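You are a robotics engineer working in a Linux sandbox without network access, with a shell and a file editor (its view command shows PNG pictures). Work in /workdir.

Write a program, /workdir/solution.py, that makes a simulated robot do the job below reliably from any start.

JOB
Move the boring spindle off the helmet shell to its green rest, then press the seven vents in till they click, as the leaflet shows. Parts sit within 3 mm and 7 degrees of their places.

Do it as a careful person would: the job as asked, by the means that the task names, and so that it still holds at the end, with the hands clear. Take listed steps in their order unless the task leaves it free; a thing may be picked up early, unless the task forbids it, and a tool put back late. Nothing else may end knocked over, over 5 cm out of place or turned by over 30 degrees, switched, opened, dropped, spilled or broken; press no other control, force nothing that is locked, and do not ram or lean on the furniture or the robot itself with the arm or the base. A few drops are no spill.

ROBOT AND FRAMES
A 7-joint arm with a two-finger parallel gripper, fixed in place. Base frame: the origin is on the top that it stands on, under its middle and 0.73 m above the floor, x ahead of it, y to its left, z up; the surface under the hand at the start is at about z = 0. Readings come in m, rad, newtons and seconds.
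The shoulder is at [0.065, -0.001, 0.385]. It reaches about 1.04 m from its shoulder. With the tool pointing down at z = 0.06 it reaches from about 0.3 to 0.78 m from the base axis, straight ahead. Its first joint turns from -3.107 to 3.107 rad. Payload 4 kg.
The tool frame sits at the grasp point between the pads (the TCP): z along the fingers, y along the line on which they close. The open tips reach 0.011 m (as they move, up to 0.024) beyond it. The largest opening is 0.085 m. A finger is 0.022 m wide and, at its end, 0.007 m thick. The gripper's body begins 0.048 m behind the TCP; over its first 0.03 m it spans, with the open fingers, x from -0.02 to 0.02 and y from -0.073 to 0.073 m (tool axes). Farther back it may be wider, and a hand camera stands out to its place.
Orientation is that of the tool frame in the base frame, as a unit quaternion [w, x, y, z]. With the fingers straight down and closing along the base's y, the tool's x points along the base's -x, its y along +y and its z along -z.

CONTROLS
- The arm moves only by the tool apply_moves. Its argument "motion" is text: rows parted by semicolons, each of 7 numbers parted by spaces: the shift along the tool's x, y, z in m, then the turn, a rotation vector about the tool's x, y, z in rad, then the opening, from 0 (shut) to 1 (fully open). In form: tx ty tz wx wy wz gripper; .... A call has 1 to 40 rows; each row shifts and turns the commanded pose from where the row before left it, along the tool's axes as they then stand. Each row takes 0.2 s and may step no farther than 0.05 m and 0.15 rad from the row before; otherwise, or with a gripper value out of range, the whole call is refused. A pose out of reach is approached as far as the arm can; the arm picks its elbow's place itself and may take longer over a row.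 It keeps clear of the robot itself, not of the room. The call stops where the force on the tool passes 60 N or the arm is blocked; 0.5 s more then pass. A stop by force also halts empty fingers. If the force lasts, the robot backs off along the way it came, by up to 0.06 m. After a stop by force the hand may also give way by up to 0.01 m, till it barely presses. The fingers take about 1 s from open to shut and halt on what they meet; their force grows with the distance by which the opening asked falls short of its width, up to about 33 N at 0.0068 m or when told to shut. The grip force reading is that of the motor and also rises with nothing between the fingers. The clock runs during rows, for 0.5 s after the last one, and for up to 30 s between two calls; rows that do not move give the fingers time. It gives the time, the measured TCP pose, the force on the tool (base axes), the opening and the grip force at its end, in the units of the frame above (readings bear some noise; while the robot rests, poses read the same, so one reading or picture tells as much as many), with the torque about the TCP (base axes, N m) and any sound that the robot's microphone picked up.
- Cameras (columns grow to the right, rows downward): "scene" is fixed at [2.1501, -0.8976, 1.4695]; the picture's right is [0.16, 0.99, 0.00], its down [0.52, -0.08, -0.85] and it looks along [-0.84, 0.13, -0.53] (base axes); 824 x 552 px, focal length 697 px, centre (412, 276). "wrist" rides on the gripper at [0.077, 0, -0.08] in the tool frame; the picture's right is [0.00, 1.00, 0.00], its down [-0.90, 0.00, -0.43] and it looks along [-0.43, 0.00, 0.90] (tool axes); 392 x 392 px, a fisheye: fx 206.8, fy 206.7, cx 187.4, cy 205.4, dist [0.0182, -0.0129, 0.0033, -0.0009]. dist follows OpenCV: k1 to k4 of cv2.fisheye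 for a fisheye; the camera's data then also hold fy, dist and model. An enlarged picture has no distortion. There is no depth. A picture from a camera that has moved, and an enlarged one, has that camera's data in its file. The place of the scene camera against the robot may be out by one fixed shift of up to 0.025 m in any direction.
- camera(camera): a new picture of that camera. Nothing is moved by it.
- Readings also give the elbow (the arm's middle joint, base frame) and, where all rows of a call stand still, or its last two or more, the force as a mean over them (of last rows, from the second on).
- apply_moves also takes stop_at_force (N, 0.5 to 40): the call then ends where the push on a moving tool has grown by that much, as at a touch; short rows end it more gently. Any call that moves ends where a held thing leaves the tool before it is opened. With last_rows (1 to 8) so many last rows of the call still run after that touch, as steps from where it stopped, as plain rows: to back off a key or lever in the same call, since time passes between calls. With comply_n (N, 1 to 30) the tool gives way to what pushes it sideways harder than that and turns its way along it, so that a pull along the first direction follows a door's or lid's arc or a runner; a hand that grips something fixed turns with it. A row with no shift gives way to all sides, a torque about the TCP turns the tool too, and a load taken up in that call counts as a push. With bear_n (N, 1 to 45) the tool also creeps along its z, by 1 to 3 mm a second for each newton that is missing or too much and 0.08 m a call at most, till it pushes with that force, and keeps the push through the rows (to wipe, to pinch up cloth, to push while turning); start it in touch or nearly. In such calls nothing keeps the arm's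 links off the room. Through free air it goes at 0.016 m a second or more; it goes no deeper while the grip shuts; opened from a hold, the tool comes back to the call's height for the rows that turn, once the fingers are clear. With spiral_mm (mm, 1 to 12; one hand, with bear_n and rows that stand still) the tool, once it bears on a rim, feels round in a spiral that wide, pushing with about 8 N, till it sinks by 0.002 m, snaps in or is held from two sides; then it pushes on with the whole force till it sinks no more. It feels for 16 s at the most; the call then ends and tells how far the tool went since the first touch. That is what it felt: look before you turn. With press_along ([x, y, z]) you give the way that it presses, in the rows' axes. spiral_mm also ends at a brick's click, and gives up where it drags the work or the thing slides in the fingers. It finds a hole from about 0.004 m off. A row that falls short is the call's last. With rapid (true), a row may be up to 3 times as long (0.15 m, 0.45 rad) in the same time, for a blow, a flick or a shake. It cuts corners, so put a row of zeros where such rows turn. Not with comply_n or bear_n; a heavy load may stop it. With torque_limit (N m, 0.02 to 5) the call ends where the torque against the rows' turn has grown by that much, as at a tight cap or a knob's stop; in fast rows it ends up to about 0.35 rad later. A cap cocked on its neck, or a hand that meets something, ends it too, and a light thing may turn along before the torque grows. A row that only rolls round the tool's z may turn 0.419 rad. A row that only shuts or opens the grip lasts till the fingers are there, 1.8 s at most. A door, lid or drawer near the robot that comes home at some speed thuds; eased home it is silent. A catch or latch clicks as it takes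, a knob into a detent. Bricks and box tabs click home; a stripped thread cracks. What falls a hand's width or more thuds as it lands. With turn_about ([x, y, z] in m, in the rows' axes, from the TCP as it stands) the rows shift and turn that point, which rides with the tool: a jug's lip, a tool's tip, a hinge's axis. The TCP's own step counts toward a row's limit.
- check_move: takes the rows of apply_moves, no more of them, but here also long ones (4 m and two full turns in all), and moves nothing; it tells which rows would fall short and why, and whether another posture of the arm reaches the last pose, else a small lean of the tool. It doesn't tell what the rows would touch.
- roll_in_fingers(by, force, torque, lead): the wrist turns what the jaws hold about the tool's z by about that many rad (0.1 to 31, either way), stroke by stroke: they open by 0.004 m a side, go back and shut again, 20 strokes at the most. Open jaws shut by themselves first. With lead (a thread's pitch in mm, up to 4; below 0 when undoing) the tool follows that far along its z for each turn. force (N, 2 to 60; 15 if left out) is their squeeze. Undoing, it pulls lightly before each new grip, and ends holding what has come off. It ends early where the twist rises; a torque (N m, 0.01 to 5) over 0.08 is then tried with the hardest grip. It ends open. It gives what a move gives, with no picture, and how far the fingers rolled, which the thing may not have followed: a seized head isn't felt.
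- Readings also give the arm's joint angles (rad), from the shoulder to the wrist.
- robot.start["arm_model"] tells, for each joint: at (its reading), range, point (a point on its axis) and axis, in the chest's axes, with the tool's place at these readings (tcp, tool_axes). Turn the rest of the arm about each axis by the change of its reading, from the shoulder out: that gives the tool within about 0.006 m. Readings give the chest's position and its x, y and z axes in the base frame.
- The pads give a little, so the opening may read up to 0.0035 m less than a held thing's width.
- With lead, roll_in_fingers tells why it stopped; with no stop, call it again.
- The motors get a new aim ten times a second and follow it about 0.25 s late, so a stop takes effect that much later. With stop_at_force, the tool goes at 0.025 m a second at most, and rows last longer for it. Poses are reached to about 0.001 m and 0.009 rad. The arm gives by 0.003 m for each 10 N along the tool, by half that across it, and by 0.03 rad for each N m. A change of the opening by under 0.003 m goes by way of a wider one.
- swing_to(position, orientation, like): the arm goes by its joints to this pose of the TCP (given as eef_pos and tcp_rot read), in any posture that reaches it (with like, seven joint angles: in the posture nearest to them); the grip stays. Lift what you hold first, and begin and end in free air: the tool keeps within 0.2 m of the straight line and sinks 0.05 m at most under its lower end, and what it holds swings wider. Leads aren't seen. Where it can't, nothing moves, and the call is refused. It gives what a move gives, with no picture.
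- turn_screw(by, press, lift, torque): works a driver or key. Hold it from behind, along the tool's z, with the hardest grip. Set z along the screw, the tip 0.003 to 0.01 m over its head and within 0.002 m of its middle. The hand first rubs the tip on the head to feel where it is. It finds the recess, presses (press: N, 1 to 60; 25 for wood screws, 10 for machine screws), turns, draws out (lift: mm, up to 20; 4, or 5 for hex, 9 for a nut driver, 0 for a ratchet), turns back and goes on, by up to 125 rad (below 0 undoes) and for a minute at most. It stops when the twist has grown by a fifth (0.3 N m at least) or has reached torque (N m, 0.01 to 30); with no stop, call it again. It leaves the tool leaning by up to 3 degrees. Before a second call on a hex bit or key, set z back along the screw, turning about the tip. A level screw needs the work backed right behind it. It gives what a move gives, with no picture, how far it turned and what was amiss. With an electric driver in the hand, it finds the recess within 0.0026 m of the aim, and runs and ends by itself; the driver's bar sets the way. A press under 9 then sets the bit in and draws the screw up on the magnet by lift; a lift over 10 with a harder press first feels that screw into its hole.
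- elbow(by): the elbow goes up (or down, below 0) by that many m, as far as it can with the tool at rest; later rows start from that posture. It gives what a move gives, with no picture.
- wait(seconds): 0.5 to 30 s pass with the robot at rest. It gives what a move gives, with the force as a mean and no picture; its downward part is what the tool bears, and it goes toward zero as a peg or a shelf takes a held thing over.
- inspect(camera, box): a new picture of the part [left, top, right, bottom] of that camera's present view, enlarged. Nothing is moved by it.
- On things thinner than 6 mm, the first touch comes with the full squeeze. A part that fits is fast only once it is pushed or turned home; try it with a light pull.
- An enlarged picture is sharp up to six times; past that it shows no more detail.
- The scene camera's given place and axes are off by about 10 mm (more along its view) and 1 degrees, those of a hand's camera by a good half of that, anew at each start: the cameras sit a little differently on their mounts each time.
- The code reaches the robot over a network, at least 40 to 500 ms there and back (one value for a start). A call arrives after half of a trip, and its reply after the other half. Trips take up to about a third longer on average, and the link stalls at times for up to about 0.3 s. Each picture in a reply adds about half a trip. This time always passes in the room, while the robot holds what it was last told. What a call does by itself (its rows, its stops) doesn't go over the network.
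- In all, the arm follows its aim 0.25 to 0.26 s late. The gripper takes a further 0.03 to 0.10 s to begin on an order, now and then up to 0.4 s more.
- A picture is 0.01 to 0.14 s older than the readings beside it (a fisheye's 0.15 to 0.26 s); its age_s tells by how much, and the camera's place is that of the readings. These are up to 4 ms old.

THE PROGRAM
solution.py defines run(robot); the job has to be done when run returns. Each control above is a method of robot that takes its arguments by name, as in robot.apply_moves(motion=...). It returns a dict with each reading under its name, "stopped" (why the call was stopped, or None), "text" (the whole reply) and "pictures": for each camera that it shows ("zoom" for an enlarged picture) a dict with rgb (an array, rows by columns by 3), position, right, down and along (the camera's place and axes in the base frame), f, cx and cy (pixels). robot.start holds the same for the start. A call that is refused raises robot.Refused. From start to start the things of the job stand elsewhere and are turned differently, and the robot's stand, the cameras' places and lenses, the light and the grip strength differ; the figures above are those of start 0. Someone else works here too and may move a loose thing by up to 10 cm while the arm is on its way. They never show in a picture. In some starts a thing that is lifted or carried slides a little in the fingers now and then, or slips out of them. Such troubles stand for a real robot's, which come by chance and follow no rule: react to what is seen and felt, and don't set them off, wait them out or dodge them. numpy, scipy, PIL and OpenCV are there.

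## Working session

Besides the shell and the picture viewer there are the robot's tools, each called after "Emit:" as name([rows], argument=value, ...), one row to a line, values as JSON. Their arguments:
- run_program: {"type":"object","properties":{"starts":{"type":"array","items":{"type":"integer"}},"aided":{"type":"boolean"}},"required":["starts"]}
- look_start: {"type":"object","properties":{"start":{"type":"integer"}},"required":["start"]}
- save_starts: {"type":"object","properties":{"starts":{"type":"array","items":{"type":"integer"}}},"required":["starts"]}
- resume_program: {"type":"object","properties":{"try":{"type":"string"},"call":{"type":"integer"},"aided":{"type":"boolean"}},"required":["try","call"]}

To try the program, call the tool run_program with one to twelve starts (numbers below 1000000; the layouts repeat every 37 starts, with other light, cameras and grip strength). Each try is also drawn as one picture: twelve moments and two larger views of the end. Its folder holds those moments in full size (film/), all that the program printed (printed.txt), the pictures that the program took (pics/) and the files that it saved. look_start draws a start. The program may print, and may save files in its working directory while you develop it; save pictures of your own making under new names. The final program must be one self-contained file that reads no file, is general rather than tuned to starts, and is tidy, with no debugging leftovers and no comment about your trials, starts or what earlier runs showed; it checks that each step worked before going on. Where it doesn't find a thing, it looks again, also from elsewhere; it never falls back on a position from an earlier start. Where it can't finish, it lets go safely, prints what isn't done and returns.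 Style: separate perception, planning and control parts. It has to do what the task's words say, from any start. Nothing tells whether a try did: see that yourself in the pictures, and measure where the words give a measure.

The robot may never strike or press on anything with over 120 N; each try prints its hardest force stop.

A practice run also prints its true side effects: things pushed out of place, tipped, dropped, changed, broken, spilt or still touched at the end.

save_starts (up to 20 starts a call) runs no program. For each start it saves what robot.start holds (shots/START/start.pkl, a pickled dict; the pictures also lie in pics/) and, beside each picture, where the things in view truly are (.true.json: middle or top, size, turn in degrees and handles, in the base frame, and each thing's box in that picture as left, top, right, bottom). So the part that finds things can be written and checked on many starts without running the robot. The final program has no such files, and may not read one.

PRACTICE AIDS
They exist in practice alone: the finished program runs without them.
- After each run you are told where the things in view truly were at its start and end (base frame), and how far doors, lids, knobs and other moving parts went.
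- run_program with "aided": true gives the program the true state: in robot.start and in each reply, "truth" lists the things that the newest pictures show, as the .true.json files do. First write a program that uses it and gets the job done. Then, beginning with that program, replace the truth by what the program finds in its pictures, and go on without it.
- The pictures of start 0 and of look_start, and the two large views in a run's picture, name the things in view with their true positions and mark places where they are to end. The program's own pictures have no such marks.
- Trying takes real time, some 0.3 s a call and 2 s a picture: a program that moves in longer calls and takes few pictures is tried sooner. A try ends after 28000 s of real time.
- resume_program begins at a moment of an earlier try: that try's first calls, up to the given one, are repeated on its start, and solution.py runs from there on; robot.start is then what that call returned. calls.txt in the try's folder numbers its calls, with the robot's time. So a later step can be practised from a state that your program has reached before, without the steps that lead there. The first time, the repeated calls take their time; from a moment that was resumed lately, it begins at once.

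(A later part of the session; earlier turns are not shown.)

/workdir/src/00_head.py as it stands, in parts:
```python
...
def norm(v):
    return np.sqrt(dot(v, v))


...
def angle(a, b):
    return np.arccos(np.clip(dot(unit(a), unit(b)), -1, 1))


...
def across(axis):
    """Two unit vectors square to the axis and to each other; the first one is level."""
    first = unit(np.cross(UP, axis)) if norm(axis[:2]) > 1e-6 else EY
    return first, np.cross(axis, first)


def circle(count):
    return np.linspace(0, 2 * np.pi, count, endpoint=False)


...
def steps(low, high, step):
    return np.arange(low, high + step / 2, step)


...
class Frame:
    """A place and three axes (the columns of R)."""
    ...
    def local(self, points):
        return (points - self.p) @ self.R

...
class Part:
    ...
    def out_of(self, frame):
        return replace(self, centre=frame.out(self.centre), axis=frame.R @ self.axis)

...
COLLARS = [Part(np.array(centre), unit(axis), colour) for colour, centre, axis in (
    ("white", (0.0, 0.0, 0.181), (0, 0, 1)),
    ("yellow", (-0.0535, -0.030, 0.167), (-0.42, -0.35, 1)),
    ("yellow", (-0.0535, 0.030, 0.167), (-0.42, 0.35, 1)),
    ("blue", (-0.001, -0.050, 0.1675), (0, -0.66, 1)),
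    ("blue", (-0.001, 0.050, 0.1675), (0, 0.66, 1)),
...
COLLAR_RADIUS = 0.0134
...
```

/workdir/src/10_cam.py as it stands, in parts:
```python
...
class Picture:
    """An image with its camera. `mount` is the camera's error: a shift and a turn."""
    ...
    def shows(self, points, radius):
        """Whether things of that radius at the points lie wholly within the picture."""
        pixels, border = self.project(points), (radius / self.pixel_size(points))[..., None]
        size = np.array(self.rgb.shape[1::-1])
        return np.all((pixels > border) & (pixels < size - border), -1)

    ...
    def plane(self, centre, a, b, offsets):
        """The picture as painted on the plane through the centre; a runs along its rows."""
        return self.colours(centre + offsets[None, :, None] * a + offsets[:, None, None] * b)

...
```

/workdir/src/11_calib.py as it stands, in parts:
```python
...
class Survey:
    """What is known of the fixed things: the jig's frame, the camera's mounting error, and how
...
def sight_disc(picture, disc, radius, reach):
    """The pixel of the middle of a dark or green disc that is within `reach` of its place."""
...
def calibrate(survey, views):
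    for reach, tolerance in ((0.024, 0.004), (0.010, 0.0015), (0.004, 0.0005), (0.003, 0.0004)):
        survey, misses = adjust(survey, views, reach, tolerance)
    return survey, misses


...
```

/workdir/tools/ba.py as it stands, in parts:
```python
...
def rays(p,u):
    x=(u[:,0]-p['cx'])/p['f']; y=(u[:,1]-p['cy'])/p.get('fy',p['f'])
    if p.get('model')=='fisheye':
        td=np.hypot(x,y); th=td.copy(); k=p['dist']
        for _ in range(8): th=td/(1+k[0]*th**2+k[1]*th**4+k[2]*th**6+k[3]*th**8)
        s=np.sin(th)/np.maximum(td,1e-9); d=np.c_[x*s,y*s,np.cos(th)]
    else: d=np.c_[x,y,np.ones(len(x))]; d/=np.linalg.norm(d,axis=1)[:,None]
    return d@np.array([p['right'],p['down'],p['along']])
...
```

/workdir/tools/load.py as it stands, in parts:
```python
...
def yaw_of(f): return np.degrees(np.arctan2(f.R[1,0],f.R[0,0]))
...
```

```bash
cd /workdir; cut -c1-260 runs/010_start8/printed.txt | sed -n 1,150p
```

```text
  route 1
   like [-0.3476  0.3203  0.      1.2337  0.      1.5877  1.9184] off 0.033
   move [ 0.48   -0.1522  0.48  ] miss [ 0.0824 -0.4173  0.1   ] F [0.2, -0.2, 0.5] w 0.0852 q [-0.374, 0.323, -0.033, 1.229, 0.012, 1.592, 1.911] t 2.8 
  route 1
   like [-0.2387  0.2837  0.      1.2847  0.      1.5731  1.8095] off 0.012
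   move [ 0.4798 -0.1022  0.48  ] miss [-0.0473  0.083  -0.3   ] F [-1.0, 1.2, 0.4] w 0.0852 q [-0.248, 0.284, -0.012, 1.285, 0.007, 1.574, 1.808] t 5.2 
  route 1
   like [-0.482   0.5056  0.      1.2038  0.      1.4321  1.6601] off 0.01
   move [ 0.5164 -0.2388  0.4   ] miss [ 0.5833  0.4713 -0.    ] F [0.2, -0.6, 0.1] w 0.0852 q [-0.489, 0.506, -0.01, 1.203, 0.005, 1.433, 1.662] t 8.7 
  route 1
   like [-0.2582 -0.1317  0.      2.0011  0.      1.2722 -0.1345] off 0.008484048734128335
   move [ 0.297  -0.0626  0.4   ] miss [-0.0107  0.6972  0.2   ] F [-0.8, -0.6, 0.2] w 0.0852 q [-0.26, -0.134, 0.002, 2.002, 0.0, 1.271, -0.126] t 16.6 
  route 1
   like [ 0.6     0.0894  0.      1.7866  0.      1.2657 -2.5635] off 0.072
   move [0.3384 0.1905 0.4   ] miss [ 0.1964  0.5158 -0.2   ] F [-0.8, 0.2, -0.5] w 0.0852 q [0.532, 0.096, -0.072, 1.78, 0.007, 1.271, -2.567] t 25.8 
  route 1
   like [ 0.4211  0.8275  1.      0.8769 -0.6746  1.6982 -2.8522] off 0.02514055667703985
   move [0.6415 0.0377 0.4   ] miss [ 0.5651 -0.2772 -0.6   ] F [-0.8, -0.7, -0.6] w 0.0852 q [0.438, 0.805, 1.007, 0.902, -0.661, 1.698, -2.845] t 30.5 
calibrated [0.452  0.0104 0.    ] -44.77237711891648 [ 0.0037  0.0059  0.0063  0.0034  0.0058 -0.0104] [ 0.0012  0.001   0.0002 -0.      0.0003 -0.0003] 24 8.729960813297626e-05 0.7916666666666666
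  route 1
   like [ 0.4828  0.3827  0.5     1.4484 -0.1843  1.3571 -2.3264] off 0.019566429760788928
   move [0.5062 0.065  0.399 ] miss [ 0.0574 -0.1313 -0.5   ] F [0.2, 0.6, 0.1] w 0.0852 q [0.489, 0.365, 0.503, 1.468, -0.176, 1.349, -2.325] t 34.8 
cap (array([0.4519, 0.0083, 0.319 ]), np.float64(45.00000000000001)) expected [0.452  0.0104 0.319 ]
  route 2
   like [ 0.2568  0.158   0.2606  1.7253  0.0833  1.3444 -2.4458] off 0.010950993005311965
   move [ 0.3989 -0.0248  0.3992] miss [-0.113  -0.5917  0.3119] F [-0.4, 0.9, -0.8] w 0.0852 q [0.255, 0.147, 0.265, 1.735, 0.082, 1.34, -2.436] t 37.6 
   like [ 0.0211  0.2337  0.      1.6935  0.      1.2144 -2.3773] off 0.024
   move [0.4519 0.0083 0.375 ] miss [-0.2121  0.6318  0.4   ] F [0.0, 0.2, -0.3] w 0.0852 q [0.038, 0.234, 0.024, 1.693, -0.003, 1.216, -2.367] t 39.1 
   move [0.4519 0.0083 0.285 ] miss [ 0.0879 -0.2682 -0.1   ] F [-0.7, 0.1, 0.7] w 0.0852 q [0.044, 0.339, 0.033, 1.871, -0.012, 0.934, -2.358] t 43.3 
   move [0.4519 0.0083 0.285 ] miss [-0.2121 -0.0682 -0.4   ] F [0.2, 1.2, 0.2] w 0.0479 q [0.045, 0.339, 0.033, 1.873, -0.012, 0.932, -2.36] t 45.4 
   move [0.4519 0.0083 0.327 ] miss [-0.2121  0.2318  0.4   ] F [0.8, 0.0, -5.5] w 0.0479 q [0.051, 0.281, 0.04, 1.794, -0.01, 1.066, -2.36] t 48.4 
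   move [ 0.6479 -0.0645  0.327 ] miss [-0.8968 -1.1388 -0.3   ] F [0.5, 0.1, -4.2] w 0.0479 q [-0.084, 0.735, 0.063, 1.03, -0.042, 1.379, -2.215] t 51.9 
spindle slip [-5.5567  0.     11.0754] 2.718991930318839 0.7183795355743194
   move [ 0.6436 -0.0688  0.2878] miss [-0.6005 -1.0425 -0.7994] F [0.1, -0.7, -5.2] w 0.0479 q [-0.117, 0.73, 0.049, 1.173, -0.077, 1.213, -2.178] t 55.2 
spindle slip [-5.9344  0.     11.8536] 3.1381914576455365 0.6761667843036913
   move [ 0.6432 -0.0691  0.2885] miss [-0.548 -0.79  -0.011] F [0.6, -0.3, -5.1] w 0.0479 q [-0.122, 0.724, 0.045, 1.178, -0.082, 1.208, -2.173] t 58.1 
   move [ 0.6432 -0.0691  0.2575] miss [-0.048 -0.49   0.189] F [0.0, 0.3, -6.3] w 0.0479 q [-0.119, 0.754, 0.049, 1.225, -0.087, 1.133, -2.166] t 61.9 
   move [ 0.6432 -0.0691  0.2575] miss [-0.048 -0.49   0.189] F [0.0, -0.4, 0.4] w 0.0853 q [-0.119, 0.754, 0.049, 1.225, -0.087, 1.133, -2.166] t 63.1 
   move [ 0.6432 -0.0691  0.3475] miss [-0.948 -0.59   0.289] F [0.4, 0.1, -1.1] w 0.0853 q [-0.126, 0.684, 0.04, 1.058, -0.072, 1.367, -2.187] t 64.5 
  route 1
   like [-0.0153  0.8977  0.      0.5892  0.      1.6547 -2.337 ] off 0.021
   move [ 0.7021 -0.0098  0.364 ] miss [ 0.0727 -0.1019 -0.3   ] F [0.8, 1.2, 0.2] w 0.0853 q [-0.012, 0.899, 0.021, 0.586, -0.016, 1.656, -2.332] t 66.5 
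cap (array([ 0.6482, -0.0662,  0.284 ]), np.float64(46.73570251464843)) expected [ 0.6479 -0.0645  0.284 ]
   move [ 0.7021 -0.0098  0.364 ] miss [-0.0273 -0.3019 -0.1   ] F [-0.2, -0.1, -0.5] w 0.0415 q [-0.012, 0.897, 0.019, 0.59, -0.016, 1.655, -2.33] t 69.1 
  tile [0.5939 0.1475 0.0161] 81 of 908
  tile [ 0.8235 -0.1175  0.0165] 81 of 827
  saw blue 0.87 [ 0.7563 -0.182   0.0229] [-0.0169  0.0287  0.9994]
  tile [ 0.7478 -0.1908  0.0208] 47 of 746
  saw yellow 0.63 [ 0.6874 -0.3054  0.0207] [0.0773 0.253  0.9644]
  saw blue 0.55 [ 0.7563 -0.1816  0.0237] [-0.0272 -0.0278  0.9992]
  tile [0.7089 0.0648 0.0146] 24 of 699
  tile [ 0.5971 -0.1907  0.0314] 16 of 675
  tile [0.5341 0.1918 0.0173] 7 of 659
  route 1
   like [ 0.185   0.2512  0.      1.7561  0.      1.1343 -2.5412] off 0.01
   move [0.4428 0.0716 0.35  ] miss [-0.3921 -0.0336  0.    ] F [0.5, -0.6, 0.9] w 0.0415 q [0.19, 0.25, 0.01, 1.758, -0.003, 1.133, -2.532] t 80.7 
  tile [0.2287 0.1455 0.0252] 130 of 652
  saw yellow 0.82 [0.2509 0.242  0.0222] [ 0.0013 -0.0368  0.9993]
  saw red 0.74 [0.176  0.0812 0.0213] [ 0.005  -0.0279  0.9996]
  tile [0.3185 0.2401 0.0255] 64 of 522
  saw yellow 0.86 [0.2506 0.2421 0.0216] [ 0.0008 -0.0106  0.9999]
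  saw white 0.86 [0.3049 0.2611 0.025 ] [-0.0049 -0.0178  0.9998]
  saw blue 0.73 [0.4043 0.2354 0.0225] [-0.0025 -0.01    0.9999]
  tile [ 0.3556 -0.1133  0.0225] 69 of 458
  tile [ 0.6498 -0.0627  0.026 ] 54 of 389
  route 1
   like [-0.2993  0.4408  0.      1.4735  0.      1.2272 -2.0569] off 0.024
   move [ 0.5143 -0.1402  0.35  ] miss [ 0.055  -0.7841 -0.4   ] F [0.2, -0.1, -0.8] w 0.0415 q [-0.319, 0.443, -0.024, 1.473, 0.01, 1.227, -2.061] t 94.3 
  tile [ 0.524  -0.3343  0.0171] 117 of 335
  tile [ 0.3365 -0.2088  0.0143] 53 of 218
  saw red 0.8 [ 0.3921 -0.2191  0.0129] [-0.0112  0.0014  0.9999]
  route 2
   like [ 0.3686  0.4524 -0.4283  2.1096  0.7067  0.4794 -2.04  ] off 0.016347362506251295
   move [0.409  0.2447 0.212 ] miss [ 0.0064 -0.2917  0.3076] F [-0.5, 0.2, 0.2] w 0.0415 q [0.38, 0.461, -0.412, 2.1, 0.714, 0.476, -2.044] t 102.1 
   like [ 0.4481  0.7431 -0.5     2.1816  0.9069  0.4134 -1.9593] off 0.01814987649905775
   move [0.3047 0.2594 0.0996] miss [0.2124 0.0173 0.1969] F [0.4, -0.1, -0.8] w 0.0415 q [0.443, 0.761, -0.504, 2.168, 0.925, 0.422, -1.969] t 103.6 
pick white [0.3051 0.2607 0.0256] [-0.0049 -0.0178  0.9998] cost 1.2968935275968665 held [0.    0.    0.019] [ 0. -0. -1.] 0.042
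  saw white 0.84 [0.3069 0.261  0.0266] [ 0.0123 -0.0049  0.9999]
   move [0.3065 0.2612 0.0996] miss [0.3407 0.7038 0.1168] F [0.1, -0.5, 0.5] w 0.0415 q [0.454, 0.764, -0.499, 2.14, 0.864, 0.445, -2.019] t 108.8 
pick white [0.3065 0.2612 0.0256] [ 0.0123 -0.0049  0.9999] cost 0.8853045700665025 held [ 0.    -0.     0.019] [ 0.0132 -0.     -0.9999] 0.042
   move [0.3065 0.2612 0.0446] miss [ 0.2407 -0.3962 -0.8832] F [-0.9, 0.2, 0.4] w 0.0415 q [0.595, 0.876, -0.291, 2.145, 0.998, 0.26, -2.145] t 111.7 
   move [0.3065 0.2612 0.0446] miss [ 0.0407 -0.3962 -0.0832] F [-0.3, -0.3, 0.6] w 0.0238 q [0.597, 0.874, -0.29, 2.145, 0.995, 0.26, -2.15] t 112.9 
   move [0.3065 0.2612 0.0566] miss [-0.2593  0.1038  0.3168] F [0.2, -1.0, -0.8] w 0.0238 q [0.567, 0.848, -0.335, 2.149, 0.963, 0.3, -2.119] t 113.7 
   move [0.3065 0.2612 0.0996] miss [-0.2593 -0.5962  0.5168] F [-0.2, -0.4, -1.4] w 0.0238 q [0.452, 0.763, -0.499, 2.143, 0.862, 0.447, -2.025] t 114.7 
  route 2
   like [ 0.2512  0.4988 -0.2909  1.9088  0.3216  0.5861 -1.7793] off 0.041300988049924214
   move [0.4835 0.199  0.223 ] miss [ 0.3453  0.1565 -0.2383] F [0.2, -0.2, 0.5] w 0.0238 q [0.272, 0.504, -0.253, 1.899, 0.283, 0.581, -1.738] t 117.2 
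   like [ 0.0375  0.4097  0.      1.9355  0.0185  0.7969 -1.6212] off 0.01150743879154328
   move [0.452  0.0106 0.2415] miss [ 0.4879 -0.5193  0.1017] F [0.3, -0.5, 0.3] w 0.0238 q [0.026, 0.412, -0.009, 1.93, 0.023, 0.803, -1.618] t 119.0 
in hand 0.66 [0.0009 0.0005 0.0183] [ 0.0056  0.0084 -0.9999] expected [ 0.    -0.     0.019] [ 0.0132 -0.     -0.9999]
   move [0.4527 0.0114 0.2188] miss [-0.5973 -0.3816 -0.2129] F [-0.3, -0.1, 1.2] w 0.0238 q [0.023, 0.457, -0.009, 1.955, 0.014, 0.738, -1.616] t 121.6 
   move [0.4527 0.0114 0.2058] miss [ 0.2027 -0.7816  5.6871] F [-0.6, -0.3, -0.6] w 0.0238 q [0.028, 0.469, -0.003, 1.963, 0.016, 0.714, -1.62] t 123.9 stopped in row 9: the force on the tool changed by as much as was asked; the commanded pose now lies on the
   move [0.4529 0.0106 0.1978] miss [ 0.1    -0.7     8.2871] F [-3.5, -2.2, 17.9] w 0.0238 q [0.019, 0.482, -0.007, 1.969, 0.01, 0.698, -1.602] t 127.3   snap
pushed 0.0002870738623130531  snap
   move [0.4529 0.0106 0.1998] miss [ 0.1    -0.7     6.2871] F [-4.5, -3.0, 15.8] w 0.0238 q [0.021, 0.482, -0.007, 1.967, 0.01, 0.7, -1.602] t 128.2 
   move [0.4529 0.0106 0.1998] miss [ 0.     -0.8     6.2871] F [0.2, 0.3, 0.0] w 0.0356 q [0.019, 0.483, -0.007, 1.965, 0.009, 0.703, -1.599] t 129.6 
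   move [0.4529 0.0098 0.2561] miss [-0.4  1.8 -6.2] F [0.1, 0.7, 0.2] w 0.0356 q [0.026, 0.4, -0.002, 1.915, 0.005, 0.834, -1.599] t 130.6 
   move [0.4525 0.0116 0.2499] miss [ 0.4 -0.6  0.3] F [0.3, 0.7, 0.6] w 0.0417 q [0.024, 0.4, -0.002, 1.913, 0.005, 0.836, -1.597] t 131.6 
SEAT 0.59 white [ 1.4721 -1.0766  0.9817] proud 0.0009817174454913868 tilt 0.3575274434634148 [ 0.0015 -0.0011  0.1885] [0.0054 0.0032 1.    ]  snap
  route 2
   like [ 0.1132  0.5535 -0.1008  1.8447 -0.3571  0.6889 -1.1827] off 0.02181649999764483
   move [0.4958 0.1673 0.2157] miss [ 0.3899  0.1978 -0.3735] F [0.1, -0.6, -0.5] w 0.0417 q [0.129, 0.557, -0.079, 1.84, -0.365, 0.693, -1.178] t 136.2 
   like [ 0.1598  0.9302 -0.5     1.9372  0.0649  0.7397 -0.7939] off 0.02590272177651154
   move [0.2819 0.2337 0.0945] miss [-0.1671 -0.6822 -0.2155] F [0.9, -1.2, 0.4] w 0.0417 q [0.171, 0.941, -0.476, 1.923, 0.047, 0.74, -0.768] t 138.2 
pick yellow [0.2519 0.24   0.0256] [ 0.0008 -0.0106  0.9999] cost 1.5112550245132872 held [0.008 0.    0.02 ] [-0.4976 -0.     -0.8674] 0.042
  saw yellow 0.85 [0.2524 0.241  0.0236] [0.0089 0.0005 1.    ]
   move [0.2847 0.2344 0.0945] miss [ 0.187  -0.1613  0.0917] F [0.0, 0.8, 0.1] w 0.0417 q [0.18, 0.937, -0.468, 1.913, 0.04, 0.749, -0.784] t 142.3 
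pick yellow [0.2547 0.2404 0.0256] [0.0089 0.0005 1.    ] cost 1.2356805733870548 held [ 0.008 -0.     0.02 ] [-0.4925 -0.     -0.8703] 0.042
   move [0.2578 0.2398 0.0469] miss [-0.6619  0.0705 -0.377 ] F [-0.1, 0.3, -0.1] w 0.0417 q [0.237, 1.038, -0.435, 1.969, 0.051, 0.585, -0.792] t 145.2 
   move [0.2578 0.2398 0.0469] miss [-0.4619  0.0705 -0.177 ] F [-0.2, 0.0, 0.4] w 0.0236 q [0.237, 1.038, -0.435, 1.969, 0.049, 0.585, -0.792] t 146.3 
   move [0.2617 0.239  0.0578] miss [-0.1821  0.2659  0.0948] F [-0.8, 0.1, -0.4] w 0.0236 q [0.227, 1.012, -0.442, 1.962, 0.044, 0.616, -0.791] t 147.1 
   move [0.2847 0.2344 0.0945] miss [-0.313   0.0387 -0.1083] F [0.7, 0.3, 0.0] w 0.0236 q [0.187, 0.935, -0.459, 1.915, 0.03, 0.747, -0.773] t 148.1 
  route 2
   like [ 0.2643  0.4503 -0.1428  2.1416  0.0833  0.6584 -0.2137] off 0.005694406151233178
   move [0.3525 0.1173 0.189 ] miss [ 0.3326  0.0922 -0.3756] F [0.4, -0.9, -0.4] w 0.0236 q [0.264, 0.454, -0.14, 2.14, 0.084, 0.654, -0.208] t 150.7 
   like [ 0.0931  0.3027  0.      2.2063 -0.0033  0.6472 -0.176 ] off 0.015043222304619103
   move [0.3654 0.0291 0.2235] miss [ 0.9068 -0.645   0.6716] F [0.1, 0.4, 1.2] w 0.0236 q [0.082, 0.302, -0.002, 2.203, -0.009, 0.653, -0.161] t 152.0 
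in hand 0.7 [0.0069 0.0004 0.0209] [-0.4961  0.0118 -0.8682] expected [ 0.008 -0.     0.02 ] [-0.4925 -0.     -0.8703]
   move [0.3771 0.0288 0.2051] miss [-0.2306 -0.4227 -0.4051] F [1.1, -0.1, 0.3] w 0.0236 q [0.099, 0.368, 0.009, 2.194, 0.007, 0.597, -0.187] t 154.6 
   move [0.3833 0.0283 0.1937] miss [-4.1433  0.7172  7.9014] F [-0.9, 0.4, 0.8] w 0.0236 q [0.101, 0.379, 0.01, 2.192, 0.007, 0.586, -0.188] t 156.5 stopped in row 7: the force on the tool changed by as much as was asked; the commanded pose now lies on the ro
   spiral: time_s: 162.3 | eef_pos: [0.3804, 0.0279, 0.1945] | tcp_rot: [0.008, 0.999, -0.045, -0.011] | contact_force: [0.7, 0.6, -0.5] | mean force: [-3.32, 0.74, 6.54] | ft_torque: [0.04, 0.0, 0.06] | gripper_width: 0.0236 | grip_force: 25.9 | joint angles:
   move [0.3792 0.029  0.2016] miss [ 1.2 -1.1 -7.1] F [0.7, 0.6, -0.5] w 0.0236 q [0.106, 0.403, 0.016, 2.189, 0.012, 0.574, -0.195] t 162.3 stopped in row 5: it sank and bears again, or is held from two sides; the commanded pose is now the measured one
   move [0.3852 0.0275 0.1856] miss [-3.8239  0.3192  6.4567] F [-0.7, -0.5, 0.9] w 0.0236 q [0.103, 0.412, 0.014, 2.185, 0.01, 0.576, -0.19] t 165.3 stopped in row 11: the force on the tool changed by as much as was asked; the commanded pose now lies on the r
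stopped in row 11: the force on the tool changed by as much as was asked; the commanded pose now lies on the row's line, as far along as the tool got
pushed -0.0004939458394212705  snap
stopped in row 11: the force on the tool changed by as much as was asked; the commanded pose now lies on the row's line, as far along as the tool got
   move [0.3804 0.0279 0.1939] miss [ 0.8558 -0.0831 -1.7549] F [2.0, -1.6, -5.5] w 0.0236 q [0.106, 0.412, 0.016, 2.185, 0.012, 0.574, -0.195] t 166.1 
   move [0.3804 0.0279 0.1939] miss [ 0.8558 -0.0831 -1.7549] F [0.0, -0.2, -0.8] w 0.0355 q [0.106, 0.412, 0.016, 2.185, 0.012, 0.574, -0.194] t 167.7 
   move [0.3565 0.03   0.2377] miss [-0.849   0.4403  0.1737] F [0.3, 0.2, 0.2] w 0.0355 q [0.12, 0.257, 0.012, 2.206, 0.014, 0.703, -0.211] t 168.7 
   move [0.3565 0.03   0.2377] miss [-0.349   0.4403 -0.3263] F [-0.2, 0.2, -0.8] w 0.0413 q [0.12, 0.258, 0.012, 2.204, 0.014, 0.703, -0.211] t 169.7 
SEAT 0.58 yellow [-0.6766 -1.5063 -0.1985] proud 0.0005377613832287562 tilt 0.22003950834065272 [-0.0566 -0.0335  0.1725] [-0.3672 -0.3039  0.8791]  snap
stopped in row 11: the force on the tool changed by as much as was asked; the commanded pose now lies on the row's line, as far along as the tool got
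  route 2
   like [ 0.0092  0.2743  0.3016  1.5797  0.4115  0.4177 -0.8044] off 0.01741227669868095
   move [ 0.677  -0.2194  0.5238] miss [-0.5198 -0.242   0.0766] F [-0.2, 0.0, 0.9] w 0.0413 q [0.009, 0.265, 0.305, 1.587, 0.396, 0.419, -0.787] t 174.5 
   like [-0.2749  1.2679  0.      0.717   0.3772  1.1903 -1.7397] off 0.0048368975197602415
   move [ 0.6926 -0.2884  0.093 ] miss [-0.0733 -0.1227 -0.6961] F [-1.9, -0.2, -0.4] w 0.0413 q [-0.278, 1.269, -0.003, 0.716, 0.382, 1.19, -1.74] t 178.0 
pick yellow [ 0.6874 -0.3054  0.0207] [0.0773 0.253  0.9644] cost 1.3402096439771043 held [-0.008 -0.     0.019] [ 0.0813 -0.     -0.9967] 0.042
  saw yellow 0.82 [ 0.6867 -0.3006  0.0262] [-0.0006 -0.0001  1.    ]
  route 2
   like [-0.3133  1.2338 -0.1241  0.5849  0.1519  1.1157 -1.9432] off 0.01587792149456657
   move [ 0.7948 -0.2198  0.1456] miss [ 0.1788 -0.4171  0.3033] F [-0.3, 0.4, -0.4] w 0.0413 q [-0.312, 1.243, -0.12, 0.569, 0.152, 1.127, -1.944] t 182.3 
   like [-0.447   1.2522  0.      0.6681  0.0001  1.221  -2.0084] off 0.024138725898347403
   move [ 0.6867 -0.3005  0.0995] miss [-0.3055 -0.3439 -0.2039] F [-0.4, 0.2, -0.4] w 0.0413 q [-0.442, 1.253, 0.024, 0.667, -0.024, 1.223, -2.0] t 183.7 
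pick yellow [ 0.6867 -0.3005  0.0255] [-0.0006 -0.0001  1.    ] cost 0.8445535904294184 held [-0.     0.     0.019] [ 0.0005  0.     -1.    ] 0.042
   move [ 0.6867 -0.3005  0.0445] miss [ 0.6838 -0.1308  0.2961] F [-0.5, -0.6, 0.2] w 0.0413 q [-0.44, 1.335, 0.031, 0.656, -0.031, 1.152, -1.997] t 186.8 
   move [ 0.6867 -0.3005  0.0445] miss [ 0.5838 -0.2308 -0.4039] F [0.2, -0.5, 0.1] w 0.024 q [-0.44, 1.335, 0.031, 0.656, -0.031, 1.15, -1.997] t 188.0 
   move [ 0.6867 -0.3005  0.0565] miss [-0.4146  0.4673  0.2961] F [-0.3, -0.1, 0.0] w 0.024 q [-0.438, 1.314, 0.033, 0.668, -0.033, 1.162, -1.997] t 188.8 
   move [ 0.6867 -0.3005  0.0995] miss [-0.1055  0.0561 -0.6039] F [0.2, -0.6, -2.3] w 0.024 q [-0.438, 1.255, 0.038, 0.663, -0.037, 1.229, -1.995] t 189.8 
  route 2
```

View /workdir/runs/010_start8/film.png

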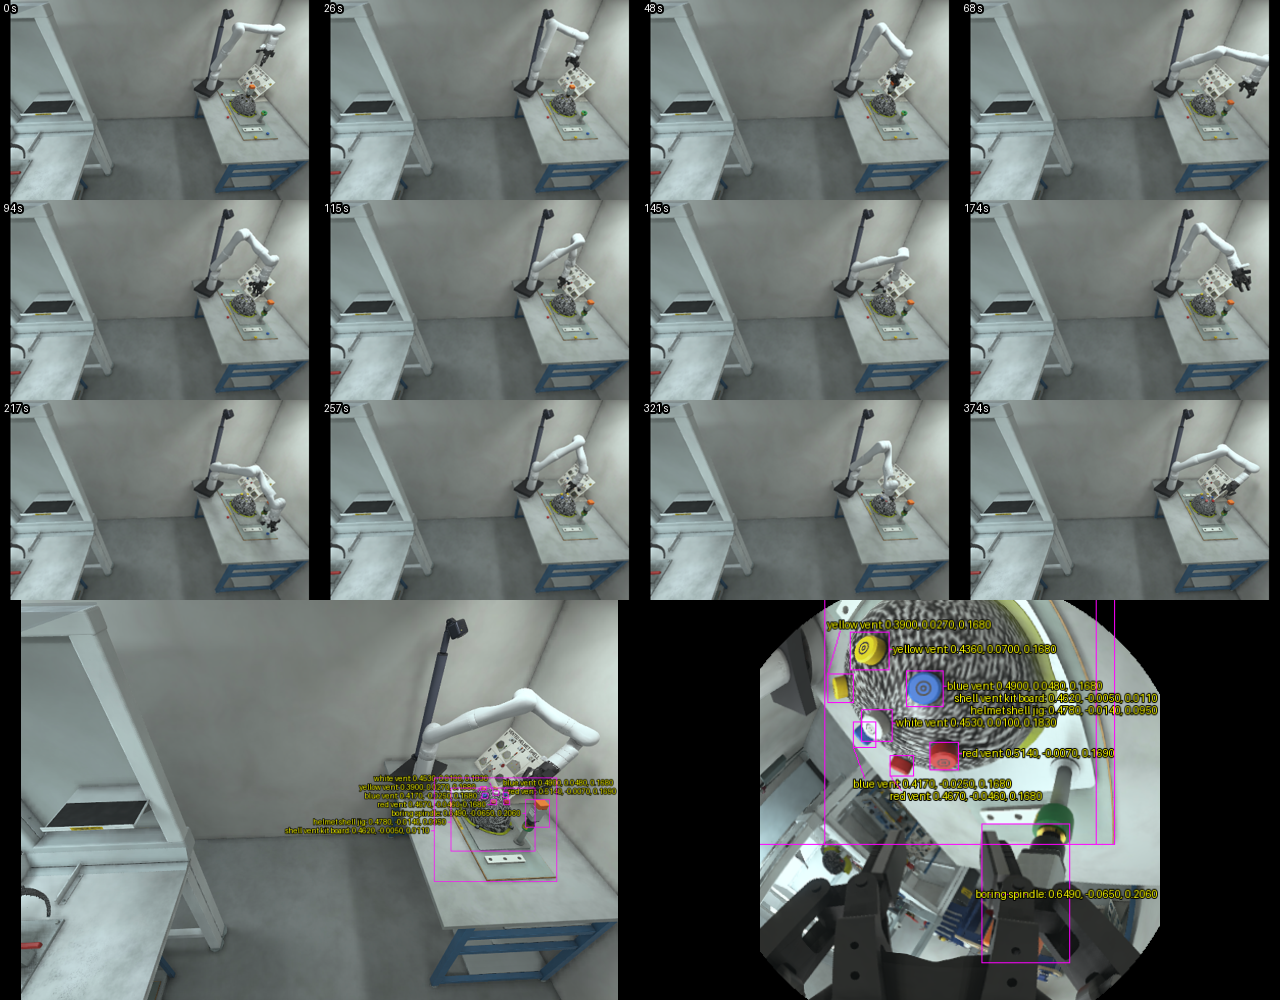

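```bash
cd /workdir; grep -E "^(in hand|SEAT|SETBACK|pushed|pick|cap|spindle|calib)|spiral" runs/010_start8/printed.txt | cut -c1-230; grep spiral runs/010_start8/printed.txt | cut -c300-900
```

```text
calibrated [0.452  0.0104 0.    ] -44.77237711891648 [ 0.0037  0.0059  0.0063  0.0034  0.0058 -0.0104] [ 0.0012  0.001   0.0002 -0.      0.0003 -0.0003] 24 8.729960813297626e-05 0.7916666666666666
cap (array([0.4519, 0.0083, 0.319 ]), np.float64(45.00000000000001)) expected [0.452  0.0104 0.319 ]
spindle slip [-5.5567  0.     11.0754] 2.718991930318839 0.7183795355743194
spindle slip [-5.9344  0.     11.8536] 3.1381914576455365 0.6761667843036913
cap (array([ 0.6482, -0.0662,  0.284 ]), np.float64(46.73570251464843)) expected [ 0.6479 -0.0645  0.284 ]
pick white [0.3051 0.2607 0.0256] [-0.0049 -0.0178  0.9998] cost 1.2968935275968665 held [0.    0.    0.019] [ 0. -0. -1.] 0.042
pick white [0.3065 0.2612 0.0256] [ 0.0123 -0.0049  0.9999] cost 0.8853045700665025 held [ 0.    -0.     0.019] [ 0.0132 -0.     -0.9999] 0.042
in hand 0.66 [0.0009 0.0005 0.0183] [ 0.0056  0.0084 -0.9999] expected [ 0.    -0.     0.019] [ 0.0132 -0.     -0.9999]
pushed 0.0002870738623130531  snap
SEAT 0.59 white [ 1.4721 -1.0766  0.9817] proud 0.0009817174454913868 tilt 0.3575274434634148 [ 0.0015 -0.0011  0.1885] [0.0054 0.0032 1.    ]  snap
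pick yellow [0.2519 0.24   0.0256] [ 0.0008 -0.0106  0.9999] cost 1.5112550245132872 held [0.008 0.    0.02 ] [-0.4976 -0.     -0.8674] 0.042
pick yellow [0.2547 0.2404 0.0256] [0.0089 0.0005 1.    ] cost 1.2356805733870548 held [ 0.008 -0.     0.02 ] [-0.4925 -0.     -0.8703] 0.042
in hand 0.7 [0.0069 0.0004 0.0209] [-0.4961  0.0118 -0.8682] expected [ 0.008 -0.     0.02 ] [-0.4925 -0.     -0.8703]
   spiral: time_s: 162.3 | eef_pos: [0.3804, 0.0279, 0.1945] | tcp_rot: [0.008, 0.999, -0.045, -0.011] | contact_force: [0.7, 0.6, -0.5] | mean force: [-3.32, 0.74, 6.54] | ft_torque: [0.04, 0.0, 0.06] | gripper_width: 0.0236 | gr
pushed -0.0004939458394212705  snap
SEAT 0.58 yellow [-0.6766 -1.5063 -0.1985] proud 0.0005377613832287562 tilt 0.22003950834065272 [-0.0566 -0.0335  0.1725] [-0.3672 -0.3039  0.8791]  snap
pick yellow [ 0.6874 -0.3054  0.0207] [0.0773 0.253  0.9644] cost 1.3402096439771043 held [-0.008 -0.     0.019] [ 0.0813 -0.     -0.9967] 0.042
pick yellow [ 0.6867 -0.3005  0.0255] [-0.0006 -0.0001  1.    ] cost 0.8445535904294184 held [-0.     0.     0.019] [ 0.0005  0.     -1.    ] 0.042
in hand 0.74 [0.0005 0.0005 0.0184] [ 0.0123 -0.0045 -0.9999] expected [-0.     0.     0.019] [ 0.0005  0.     -1.    ]
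pushed -0.0003654545839326122  snap
SEAT 0.57 yellow [ 0.8249 -0.272   0.7367] proud 0.00025889027292501474 tilt 1.9059452097756029 [-0.0551  0.0317  0.1734] [-0.381   0.3339  0.8622]  snap
pick blue [ 0.7558 -0.181   0.0257] [-0.0272 -0.0278  0.9992] cost 1.2526696036502605 held [ 0.007  -0.      0.0195] [-0.2211 -0.     -0.9753] 0.042
pick blue [ 0.7549 -0.1811  0.0256] [-0.0081 -0.0044  1.    ] cost 0.925544722117777 held [ 0.008  -0.      0.0195] [-0.2502  0.     -0.9682] 0.042
in hand 0.63 [0.0081 0.0003 0.0198] [-0.2417  0.0001 -0.9703] expected [ 0.008  -0.      0.0195] [-0.2502  0.     -0.9682]
pushed -0.0015123789235330757  snap
SEAT 0.45 blue [ 1.9497 -0.5821 -1.5099] proud -0.0009395507050224623 tilt 4.957025017073794 [ 0.0009 -0.0542  0.1714] [ 0.0692 -0.592   0.803 ]  snap
pick blue [0.4042 0.2338 0.0256] [-0.0025 -0.01    0.9999] cost 1.3166772540814147 held [0.009 0.    0.019] [-0.1736 -0.     -0.9848] 0.042
pick blue [0.4059 0.234  0.0256] [ 0.0157 -0.0093  0.9998] cost 0.8945586660437999 held [0.009 0.    0.019] [-0.1563  0.     -0.9877] 0.042
in hand 0.65 [0.0097 0.0003 0.0192] [-0.1661 -0.0072 -0.9861] expected [0.009 0.    0.019] [-0.1563  0.     -0.9877]
   spiral: time_s: 281.8 | eef_pos: [0.4959, 0.0631, 0.189] | tcp_rot: [0.217, 0.814, -0.527, -0.115] | contact_force: [1.4, 0.9, -0.2] | mean force: [3.23, 3.53, 6.12] | ft_torque: [-0.08, 0.03, -0.03] | gripper_width: 0.0235 | g
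pushed 0.0008413562714827001  snap
SEAT 0.44 blue [ 1.7509  2.0125 -0.0845] proud 0.0010380539836019583 tilt 2.141776417279746 [0.0008 0.0556 0.1728] [-0.0246  0.527   0.8495]  snap
pick red [ 0.3925 -0.2189  0.0156] [-0.0112  0.0014  0.9999] cost 1.207090038647431 held [ 0.009 -0.     0.019] [-0.1792 -0.     -0.9838] 0.042
pick red [ 0.3928 -0.2187  0.0156] [ 0.0044 -0.0136  0.9999] cost 0.8561031988101863 held [0.009 0.    0.019] [-0.1596  0.     -0.9872] 0.042
in hand 0.65 [0.009  0.0005 0.0182] [-0.1551 -0.001  -0.9879] expected [0.009 0.    0.019] [-0.1596  0.     -0.9872]
pushed -0.0005019301017538982  snap
SEAT 0.44 red [ 0.9003 -1.0696 -1.145 ] proud -0.00032388542198328864 tilt 3.346695081960623 [ 0.0523 -0.0322  0.172 ] [ 0.39   -0.3681  0.8441]  snap
pick red [0.176  0.0812 0.0213] [ 0.005  -0.0279  0.9996] cost 1.750142547601873 held [ 0.008 -0.     0.02 ] [-0.5796  0.     -0.8149] 0.042
pick red [0.1802 0.0821 0.0256] [0.0147 0.0055 0.9999] cost 1.1906074022634971 held [0.008 0.    0.02 ] [-0.5611  0.     -0.8278] 0.042
in hand 0.77 [ 0.008  -0.0005  0.0215] [-0.5602 -0.0023 -0.8283] expected [0.008 0.    0.02 ] [-0.5611  0.     -0.8278]
   spiral: time_s: 362.4 | eef_pos: [0.5268, -0.0033, 0.1942] | tcp_rot: [0.031, 0.568, 0.751, -0.334] | contact_force: [-0.1, 0.3, 1.3] | mean force: [4.5, -0.83, 6.23] | ft_torque: [-0.01, 0.01, -0.02] | gripper_width: 0.0238 | 
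pushed 0.0008036849145175982  snap
SEAT 0.61 red [ 5.3156  1.0175 -0.6696] proud 0.001692354992248878 tilt 6.497051272760792 [0.0567 0.0321 0.1725] [0.4385 0.2355 0.8673]  snap
574, -0.195] | elbow: [0.2249, 0.0136, 0.774] | joints allow a turn about the tool's z of: [4.189, -4.538] | the tool went since the first touch: [0.0013, -0.001, -0.007] | chest position: [-0.0001, -0.0, 0.3846] | chest axes: [[1.0, 0.0, 0.0], [0.0, 1.0, 0.0], [0.0, 0.0, 1.0]] | stopped in row 5: it sank and bears again, or is held from two sides; the commanded pose is now the measured one
41, -1.417] | elbow: [0.377, 0.075, 0.6508] | joints allow a turn about the tool's z of: [2.618, -5.236] | the tool went since the first touch: [-0.002, -0.0032, -0.0078] | chest position: [-0.0001, -0.0, 0.3846] | chest axes: [[1.0, 0.0, 0.0], [0.0, 1.0, 0.0], [0.0, 0.0, 1.0]] | heard: snap | stopped in row 5: it sank and bears again, or is held from two sides; the commanded pose is now the measured one
47, 1.391] | elbow: [0.396, 0.086, 0.6268] | joints allow a turn about the tool's z of: [5.585, -1.92] | the tool went since the first touch: [0.0005, -0.0041, -0.0075] | chest position: [-0.0001, -0.0, 0.3846] | chest axes: [[1.0, 0.0, 0.0], [0.0, 1.0, 0.0], [0.0, 0.0, 1.0]] | stopped in row 5: it sank and bears again, or is held from two sides; the commanded pose is now the measured one
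```

```bash
cd /workdir; cat tools/load.py tools/build.py tools/tplan.py tools/show.py; ls tools; cat runs/010_start8/calls.txt | head -30; ls runs/010_start8/pics | wc -l; ls runs/010_start8/pics | head -20
```

```text
import sys,pickle,time,json,glob,os
for _f in sorted(glob.glob('/workdir/src/*.py')): exec(compile(open(_f).read(),_f,'exec'))
np.set_printoptions(precision=4,suppress=True,linewidth=170)
from PIL import Image
def ld(f):
    d=json.load(open(f+'.json')); d={k:np.array(v) if isinstance(v,list) else v for k,v in d.items()}; d['rgb']=np.array(Image.open(f+'.png').convert('RGB')); return d
def truth(s):
    t=json.load(open(f'/workdir/shots/{s%37}/pics/000_scene.true.json'))['things']; t2=json.load(open(f'/workdir/shots/{s%37}/pics/000_wrist.true.json'))['things']
    sp=[x for x in t+t2 if 'spindle' in x['name']][0]
    vs=[]
    for x in t+t2:
        if x['name'].endswith(' vent') and not any(x['centre']==y['centre'] for y in vs): vs.append(x)
    return level_frame(sp['centre'][0],sp['centre'][1],np.radians(sp['yaw'])),vs
def yaw_of(f): return np.degrees(np.arctan2(f.R[1,0],f.R[0,0]))
def log(*a): pass
import glob,sys,re
s=''.join(open(f).read() for f in sorted(glob.glob('/workdir/src/*.py')))
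if len(sys.argv)>1 and sys.argv[1]=='final':
    s=''.join(l for l in s.splitlines(True) if not l.rstrip().endswith('#dbg'))
else:
    s+='''

import pickle, time
np.set_printoptions(precision=4, suppress=True, linewidth=200)
def log(*a): print(*a, flush=True)
def keep(name, x): pickle.dump((x[0].jig.p, x[0].jig.R, x[1]), open(name + ".pkl", "wb"))
'''
    if len(sys.argv)>1: s+=open(sys.argv[1]).read()
open('/workdir/solution.py','w').write(s); print(len(s.splitlines()),'lines')
exec(open('/workdir/tools/load.py').read())
def truth_vents(s):
    J,V=truth(s); out=[]
    for x in V:
        t=np.radians(x['tilt']); a=np.radians(x['yaw'])
        ax=np.array([np.sin(t)*np.cos(a),np.sin(t)*np.sin(a),np.cos(t)])
        out.append(Part(np.array(x['centre'])+ax*0.0045,ax,x['name'].split()[0]))
    return J,out
if __name__=='__main__':
  for s in map(int,sys.argv[1:]) if len(sys.argv)>1 else range(37):
    J,V=truth_vents(s); w=World(J); w.spindle=J.out(REST_TOP); w.loose=list(V)
    d=pickle.load(open(f'shots/{s}/start.pkl','rb')); qm=np.array(d['joint angles'])
    T=Frame(np.array(d['eef_pos']),Rotation.from_quat(np.roll(d['tcp_rot'],-1)).as_matrix())
    q=posture_at(T,qm); assert np.abs(q-qm).max()<0.08,(q,qm)
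    t0=time.time(); o=f'{s:2d}'; tt=0
    def go(st):
        global q,tt
        r=plan_route(w,q,st.posture,WIDE); q=st.posture
        if r is None: return 'NOROUTE'
        t=sum(travel_time(a,b) for a,b in zip(r,r[1:])); tt+=t
        return f'{len(r)-1}'
    for c in COLLARS:
        vs=[v for v in w.loose if v.colour==c.colour]
        if not vs: o+=' | -'; continue
        v=vs[0]; o+=f' | {v.colour[0]}{np.degrees(angle(v.axis,UP)):.0f}'
        seat=c.shifted(c.axis*HEAD_HALF).out_of(J); sc=seating_costs(w,seat)
        for _ in range(4):
            st=grasp_stations(w,q,v,sc)
            if not st: o+=' NOGRASP'; w.loose.remove(v); break
            st=st[0]; held=v.within(st.pose); o+=f' c{st.cost:.1f} f{np.degrees(np.arctan2(held.axis[0],-held.axis[2])):.0f}{"n" if st.opening<WIDE else ""} r'+go(st); w.loose.remove(v)
            if insertable(held):
                seat=c.shifted(c.axis*HEAD_HALF).out_of(J); ss=seat_stations(w,q,held,seat)
                o+=(','+go(ss[0]) if ss else ' NOSEAT'); w.seated.append(seat); break
            p=next(put_down_stations(w,q,held,sc),None)
            if p is None: o+=' NOPUT'; break
            o+=','+go(p[0])+' put'; v=p[1]; w.loose.append(v)
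    print(o,f' [{time.time()-t0:.0f}s, travel {tt:.0f}]',flush=True)
import sys,glob
from PIL import Image,ImageDraw
run=glob.glob(f'runs/{int(sys.argv[1]):03d}_*')[0]; a,b=int(sys.argv[2]),int(sys.argv[3]); cols=int(sys.argv[4]) if len(sys.argv)>4 else 5; sz=int(sys.argv[5]) if len(sys.argv)>5 else 300
fs=[f for f in sorted(glob.glob(run+'/pics/*.png'),key=lambda f:int(f.split('/')[-1].split('_')[0])) if a<=int(f.split('/')[-1].split('_')[0])<=b]
W=Image.new('RGB',(sz*cols,sz*((len(fs)+cols-1)//cols)))
for k,f in enumerate(fs):
    i=Image.open(f).convert('RGB'); s=min(i.size); i=i.crop(((i.width-s)//2,0,(i.width+s)//2,s)).resize((sz,sz),Image.LANCZOS)
    ImageDraw.Draw(i).text((3,3),f.split('/')[-1],fill=(255,0,255)); W.paste(i,(sz*(k%cols),sz*(k//cols)))
W.save('view/a.png')
ba.py
build.py
lib.py
lib2.py
load.py
mont.py
ortho.py
ortho2.py
recon1.py
recon2.py
recon3.py
show.py
summ.py
tjig.py
tplan.py
tprof.py
tscan.py
tvent.py
1 2.8 s swing_to
2 3.9 s wait
3 3.9 s camera
4 5.2 s swing_to
5 6.3 s wait
6 6.4 s camera
7 8.7 s swing_to
8 9.8 s wait
9 9.8 s inspect
10 16.6 s swing_to
11 17.7 s wait
12 17.8 s inspect
13 17.9 s inspect
14 25.8 s swing_to
15 26.9 s wait
16 26.9 s inspect
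17 27.0 s inspect
18 30.5 s swing_to
19 31.6 s wait
20 31.7 s inspect
21 31.8 s inspect
22 34.8 s swing_to
23 35.9 s wait
24 35.9 s inspect
25 37.6 s swing_to
26 39.1 s swing_to
27 39.1 s check_move
28 43.3 s apply_moves
29 45.4 s apply_moves
30 46.5 s wait
98
000_scene.json
000_scene.png
000_wrist.json
000_wrist.png
003_wrist.json
003_wrist.png
007_wrist.json
007_wrist.png
010_zoom.json
010_zoom.png
014_zoom.json
014_zoom.png
015_zoom.json
015_zoom.png
019_zoom.json
019_zoom.png
020_zoom.json
020_zoom.png
024_zoom.json
024_zoom.png
```

```bash
cd /workdir; cat > tools/tcal.py <<'EOF'
exec(open('/workdir/tools/load.py').read())
run=glob.glob(f'runs/{int(sys.argv[1]):03d}_*')[0]
p,R,views=pickle.load(open(run+'/calib.pkl','rb'))
s,m=calibrate(Survey(Frame(p,R),np.zeros(6),np.zeros((3,2))),views)
print(s.jig.p,yaw_of(s.jig),s.mount,s.offsets.ravel()); print(np.round(m*1000,1))
tiles=[]
for i,c in enumerate(COLLARS[1:]):
    d=c.out_of(s.jig); row=[]; rays=[]
    for data,un in views:
        pic=Picture(data,s.mount)
        if un[i] and pic.shows(d.centre,0.017):
            a,b=across(d.axis); off=steps(-0.025,0.025,0.00025)
            im=np.ascontiguousarray(np.clip(pic.plane(d.centre,a,b,off)*1.3,0,255).astype(np.uint8))
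            cv2.circle(im,(100,100),int(COLLAR_RADIUS/0.00025),(255,0,255),1)
            cv2.putText(im,f'{i+1} {np.degrees(angle(d.axis,pic.camera.p-d.centre)):.0f}',(3,14),0,0.5,(0,255,0))
            row.append(im)
            px=sight_disc(pic,d,COLLAR_RADIUS,0.008)
            if px is not None and angle(d.axis,pic.camera.p-d.centre)<0.9: rays.append((pic.camera.p,pic.rays(px)))
    if len(rays)>1:
        A=sum(np.eye(3)-np.outer(r,r) for e,r in rays); B=sum((np.eye(3)-np.outer(r,r))@e for e,r in rays); x=np.linalg.solve(A,B)
        print(i+1,c.colour,s.jig.local(x)*1000,'model',c.centre*1000,'res',[round(1000*norm(np.cross(x-e,r)),2) for e,r in rays])
    else: print(i+1,len(rays))
    row+= [np.zeros_like(im)]*(5-len(row)); tiles.append(np.hstack(row[:5]))
Image.fromarray(np.vstack(tiles)).save('view/a.png')
EOF
python tools/tcal.py 10
```

```text
[0.452  0.0104 0.    ] -44.77237711891648 [ 0.0037  0.0059  0.0063  0.0034  0.0058 -0.0104] [ 0.0012  0.001   0.0002 -0.      0.0003 -0.0003]
[0.1 0.1 0.  1.9 1.  0.2 1.9 0.1 0.1 0.1 0.2 2.  1.5 0.6 0.  0.  0.1 0.1 1.7 0.3 0.1 0.1 0.1 0. ]
1 yellow [-54.1111 -31.6875 166.5547] model [-53.5 -30.  167. ] res [np.float64(0.03), np.float64(0.04), np.float64(0.06)]
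2 1
3 blue [ -0.3067 -49.5437 167.2693] model [ -1.  -50.  167.5] res [np.float64(0.15), np.float64(0.15)]
4 1
5 red [ 48.7477 -28.7645 167.687 ] model [ 49.  -29.  167.5] res [np.float64(0.03), np.float64(0.03)]
6 1
```

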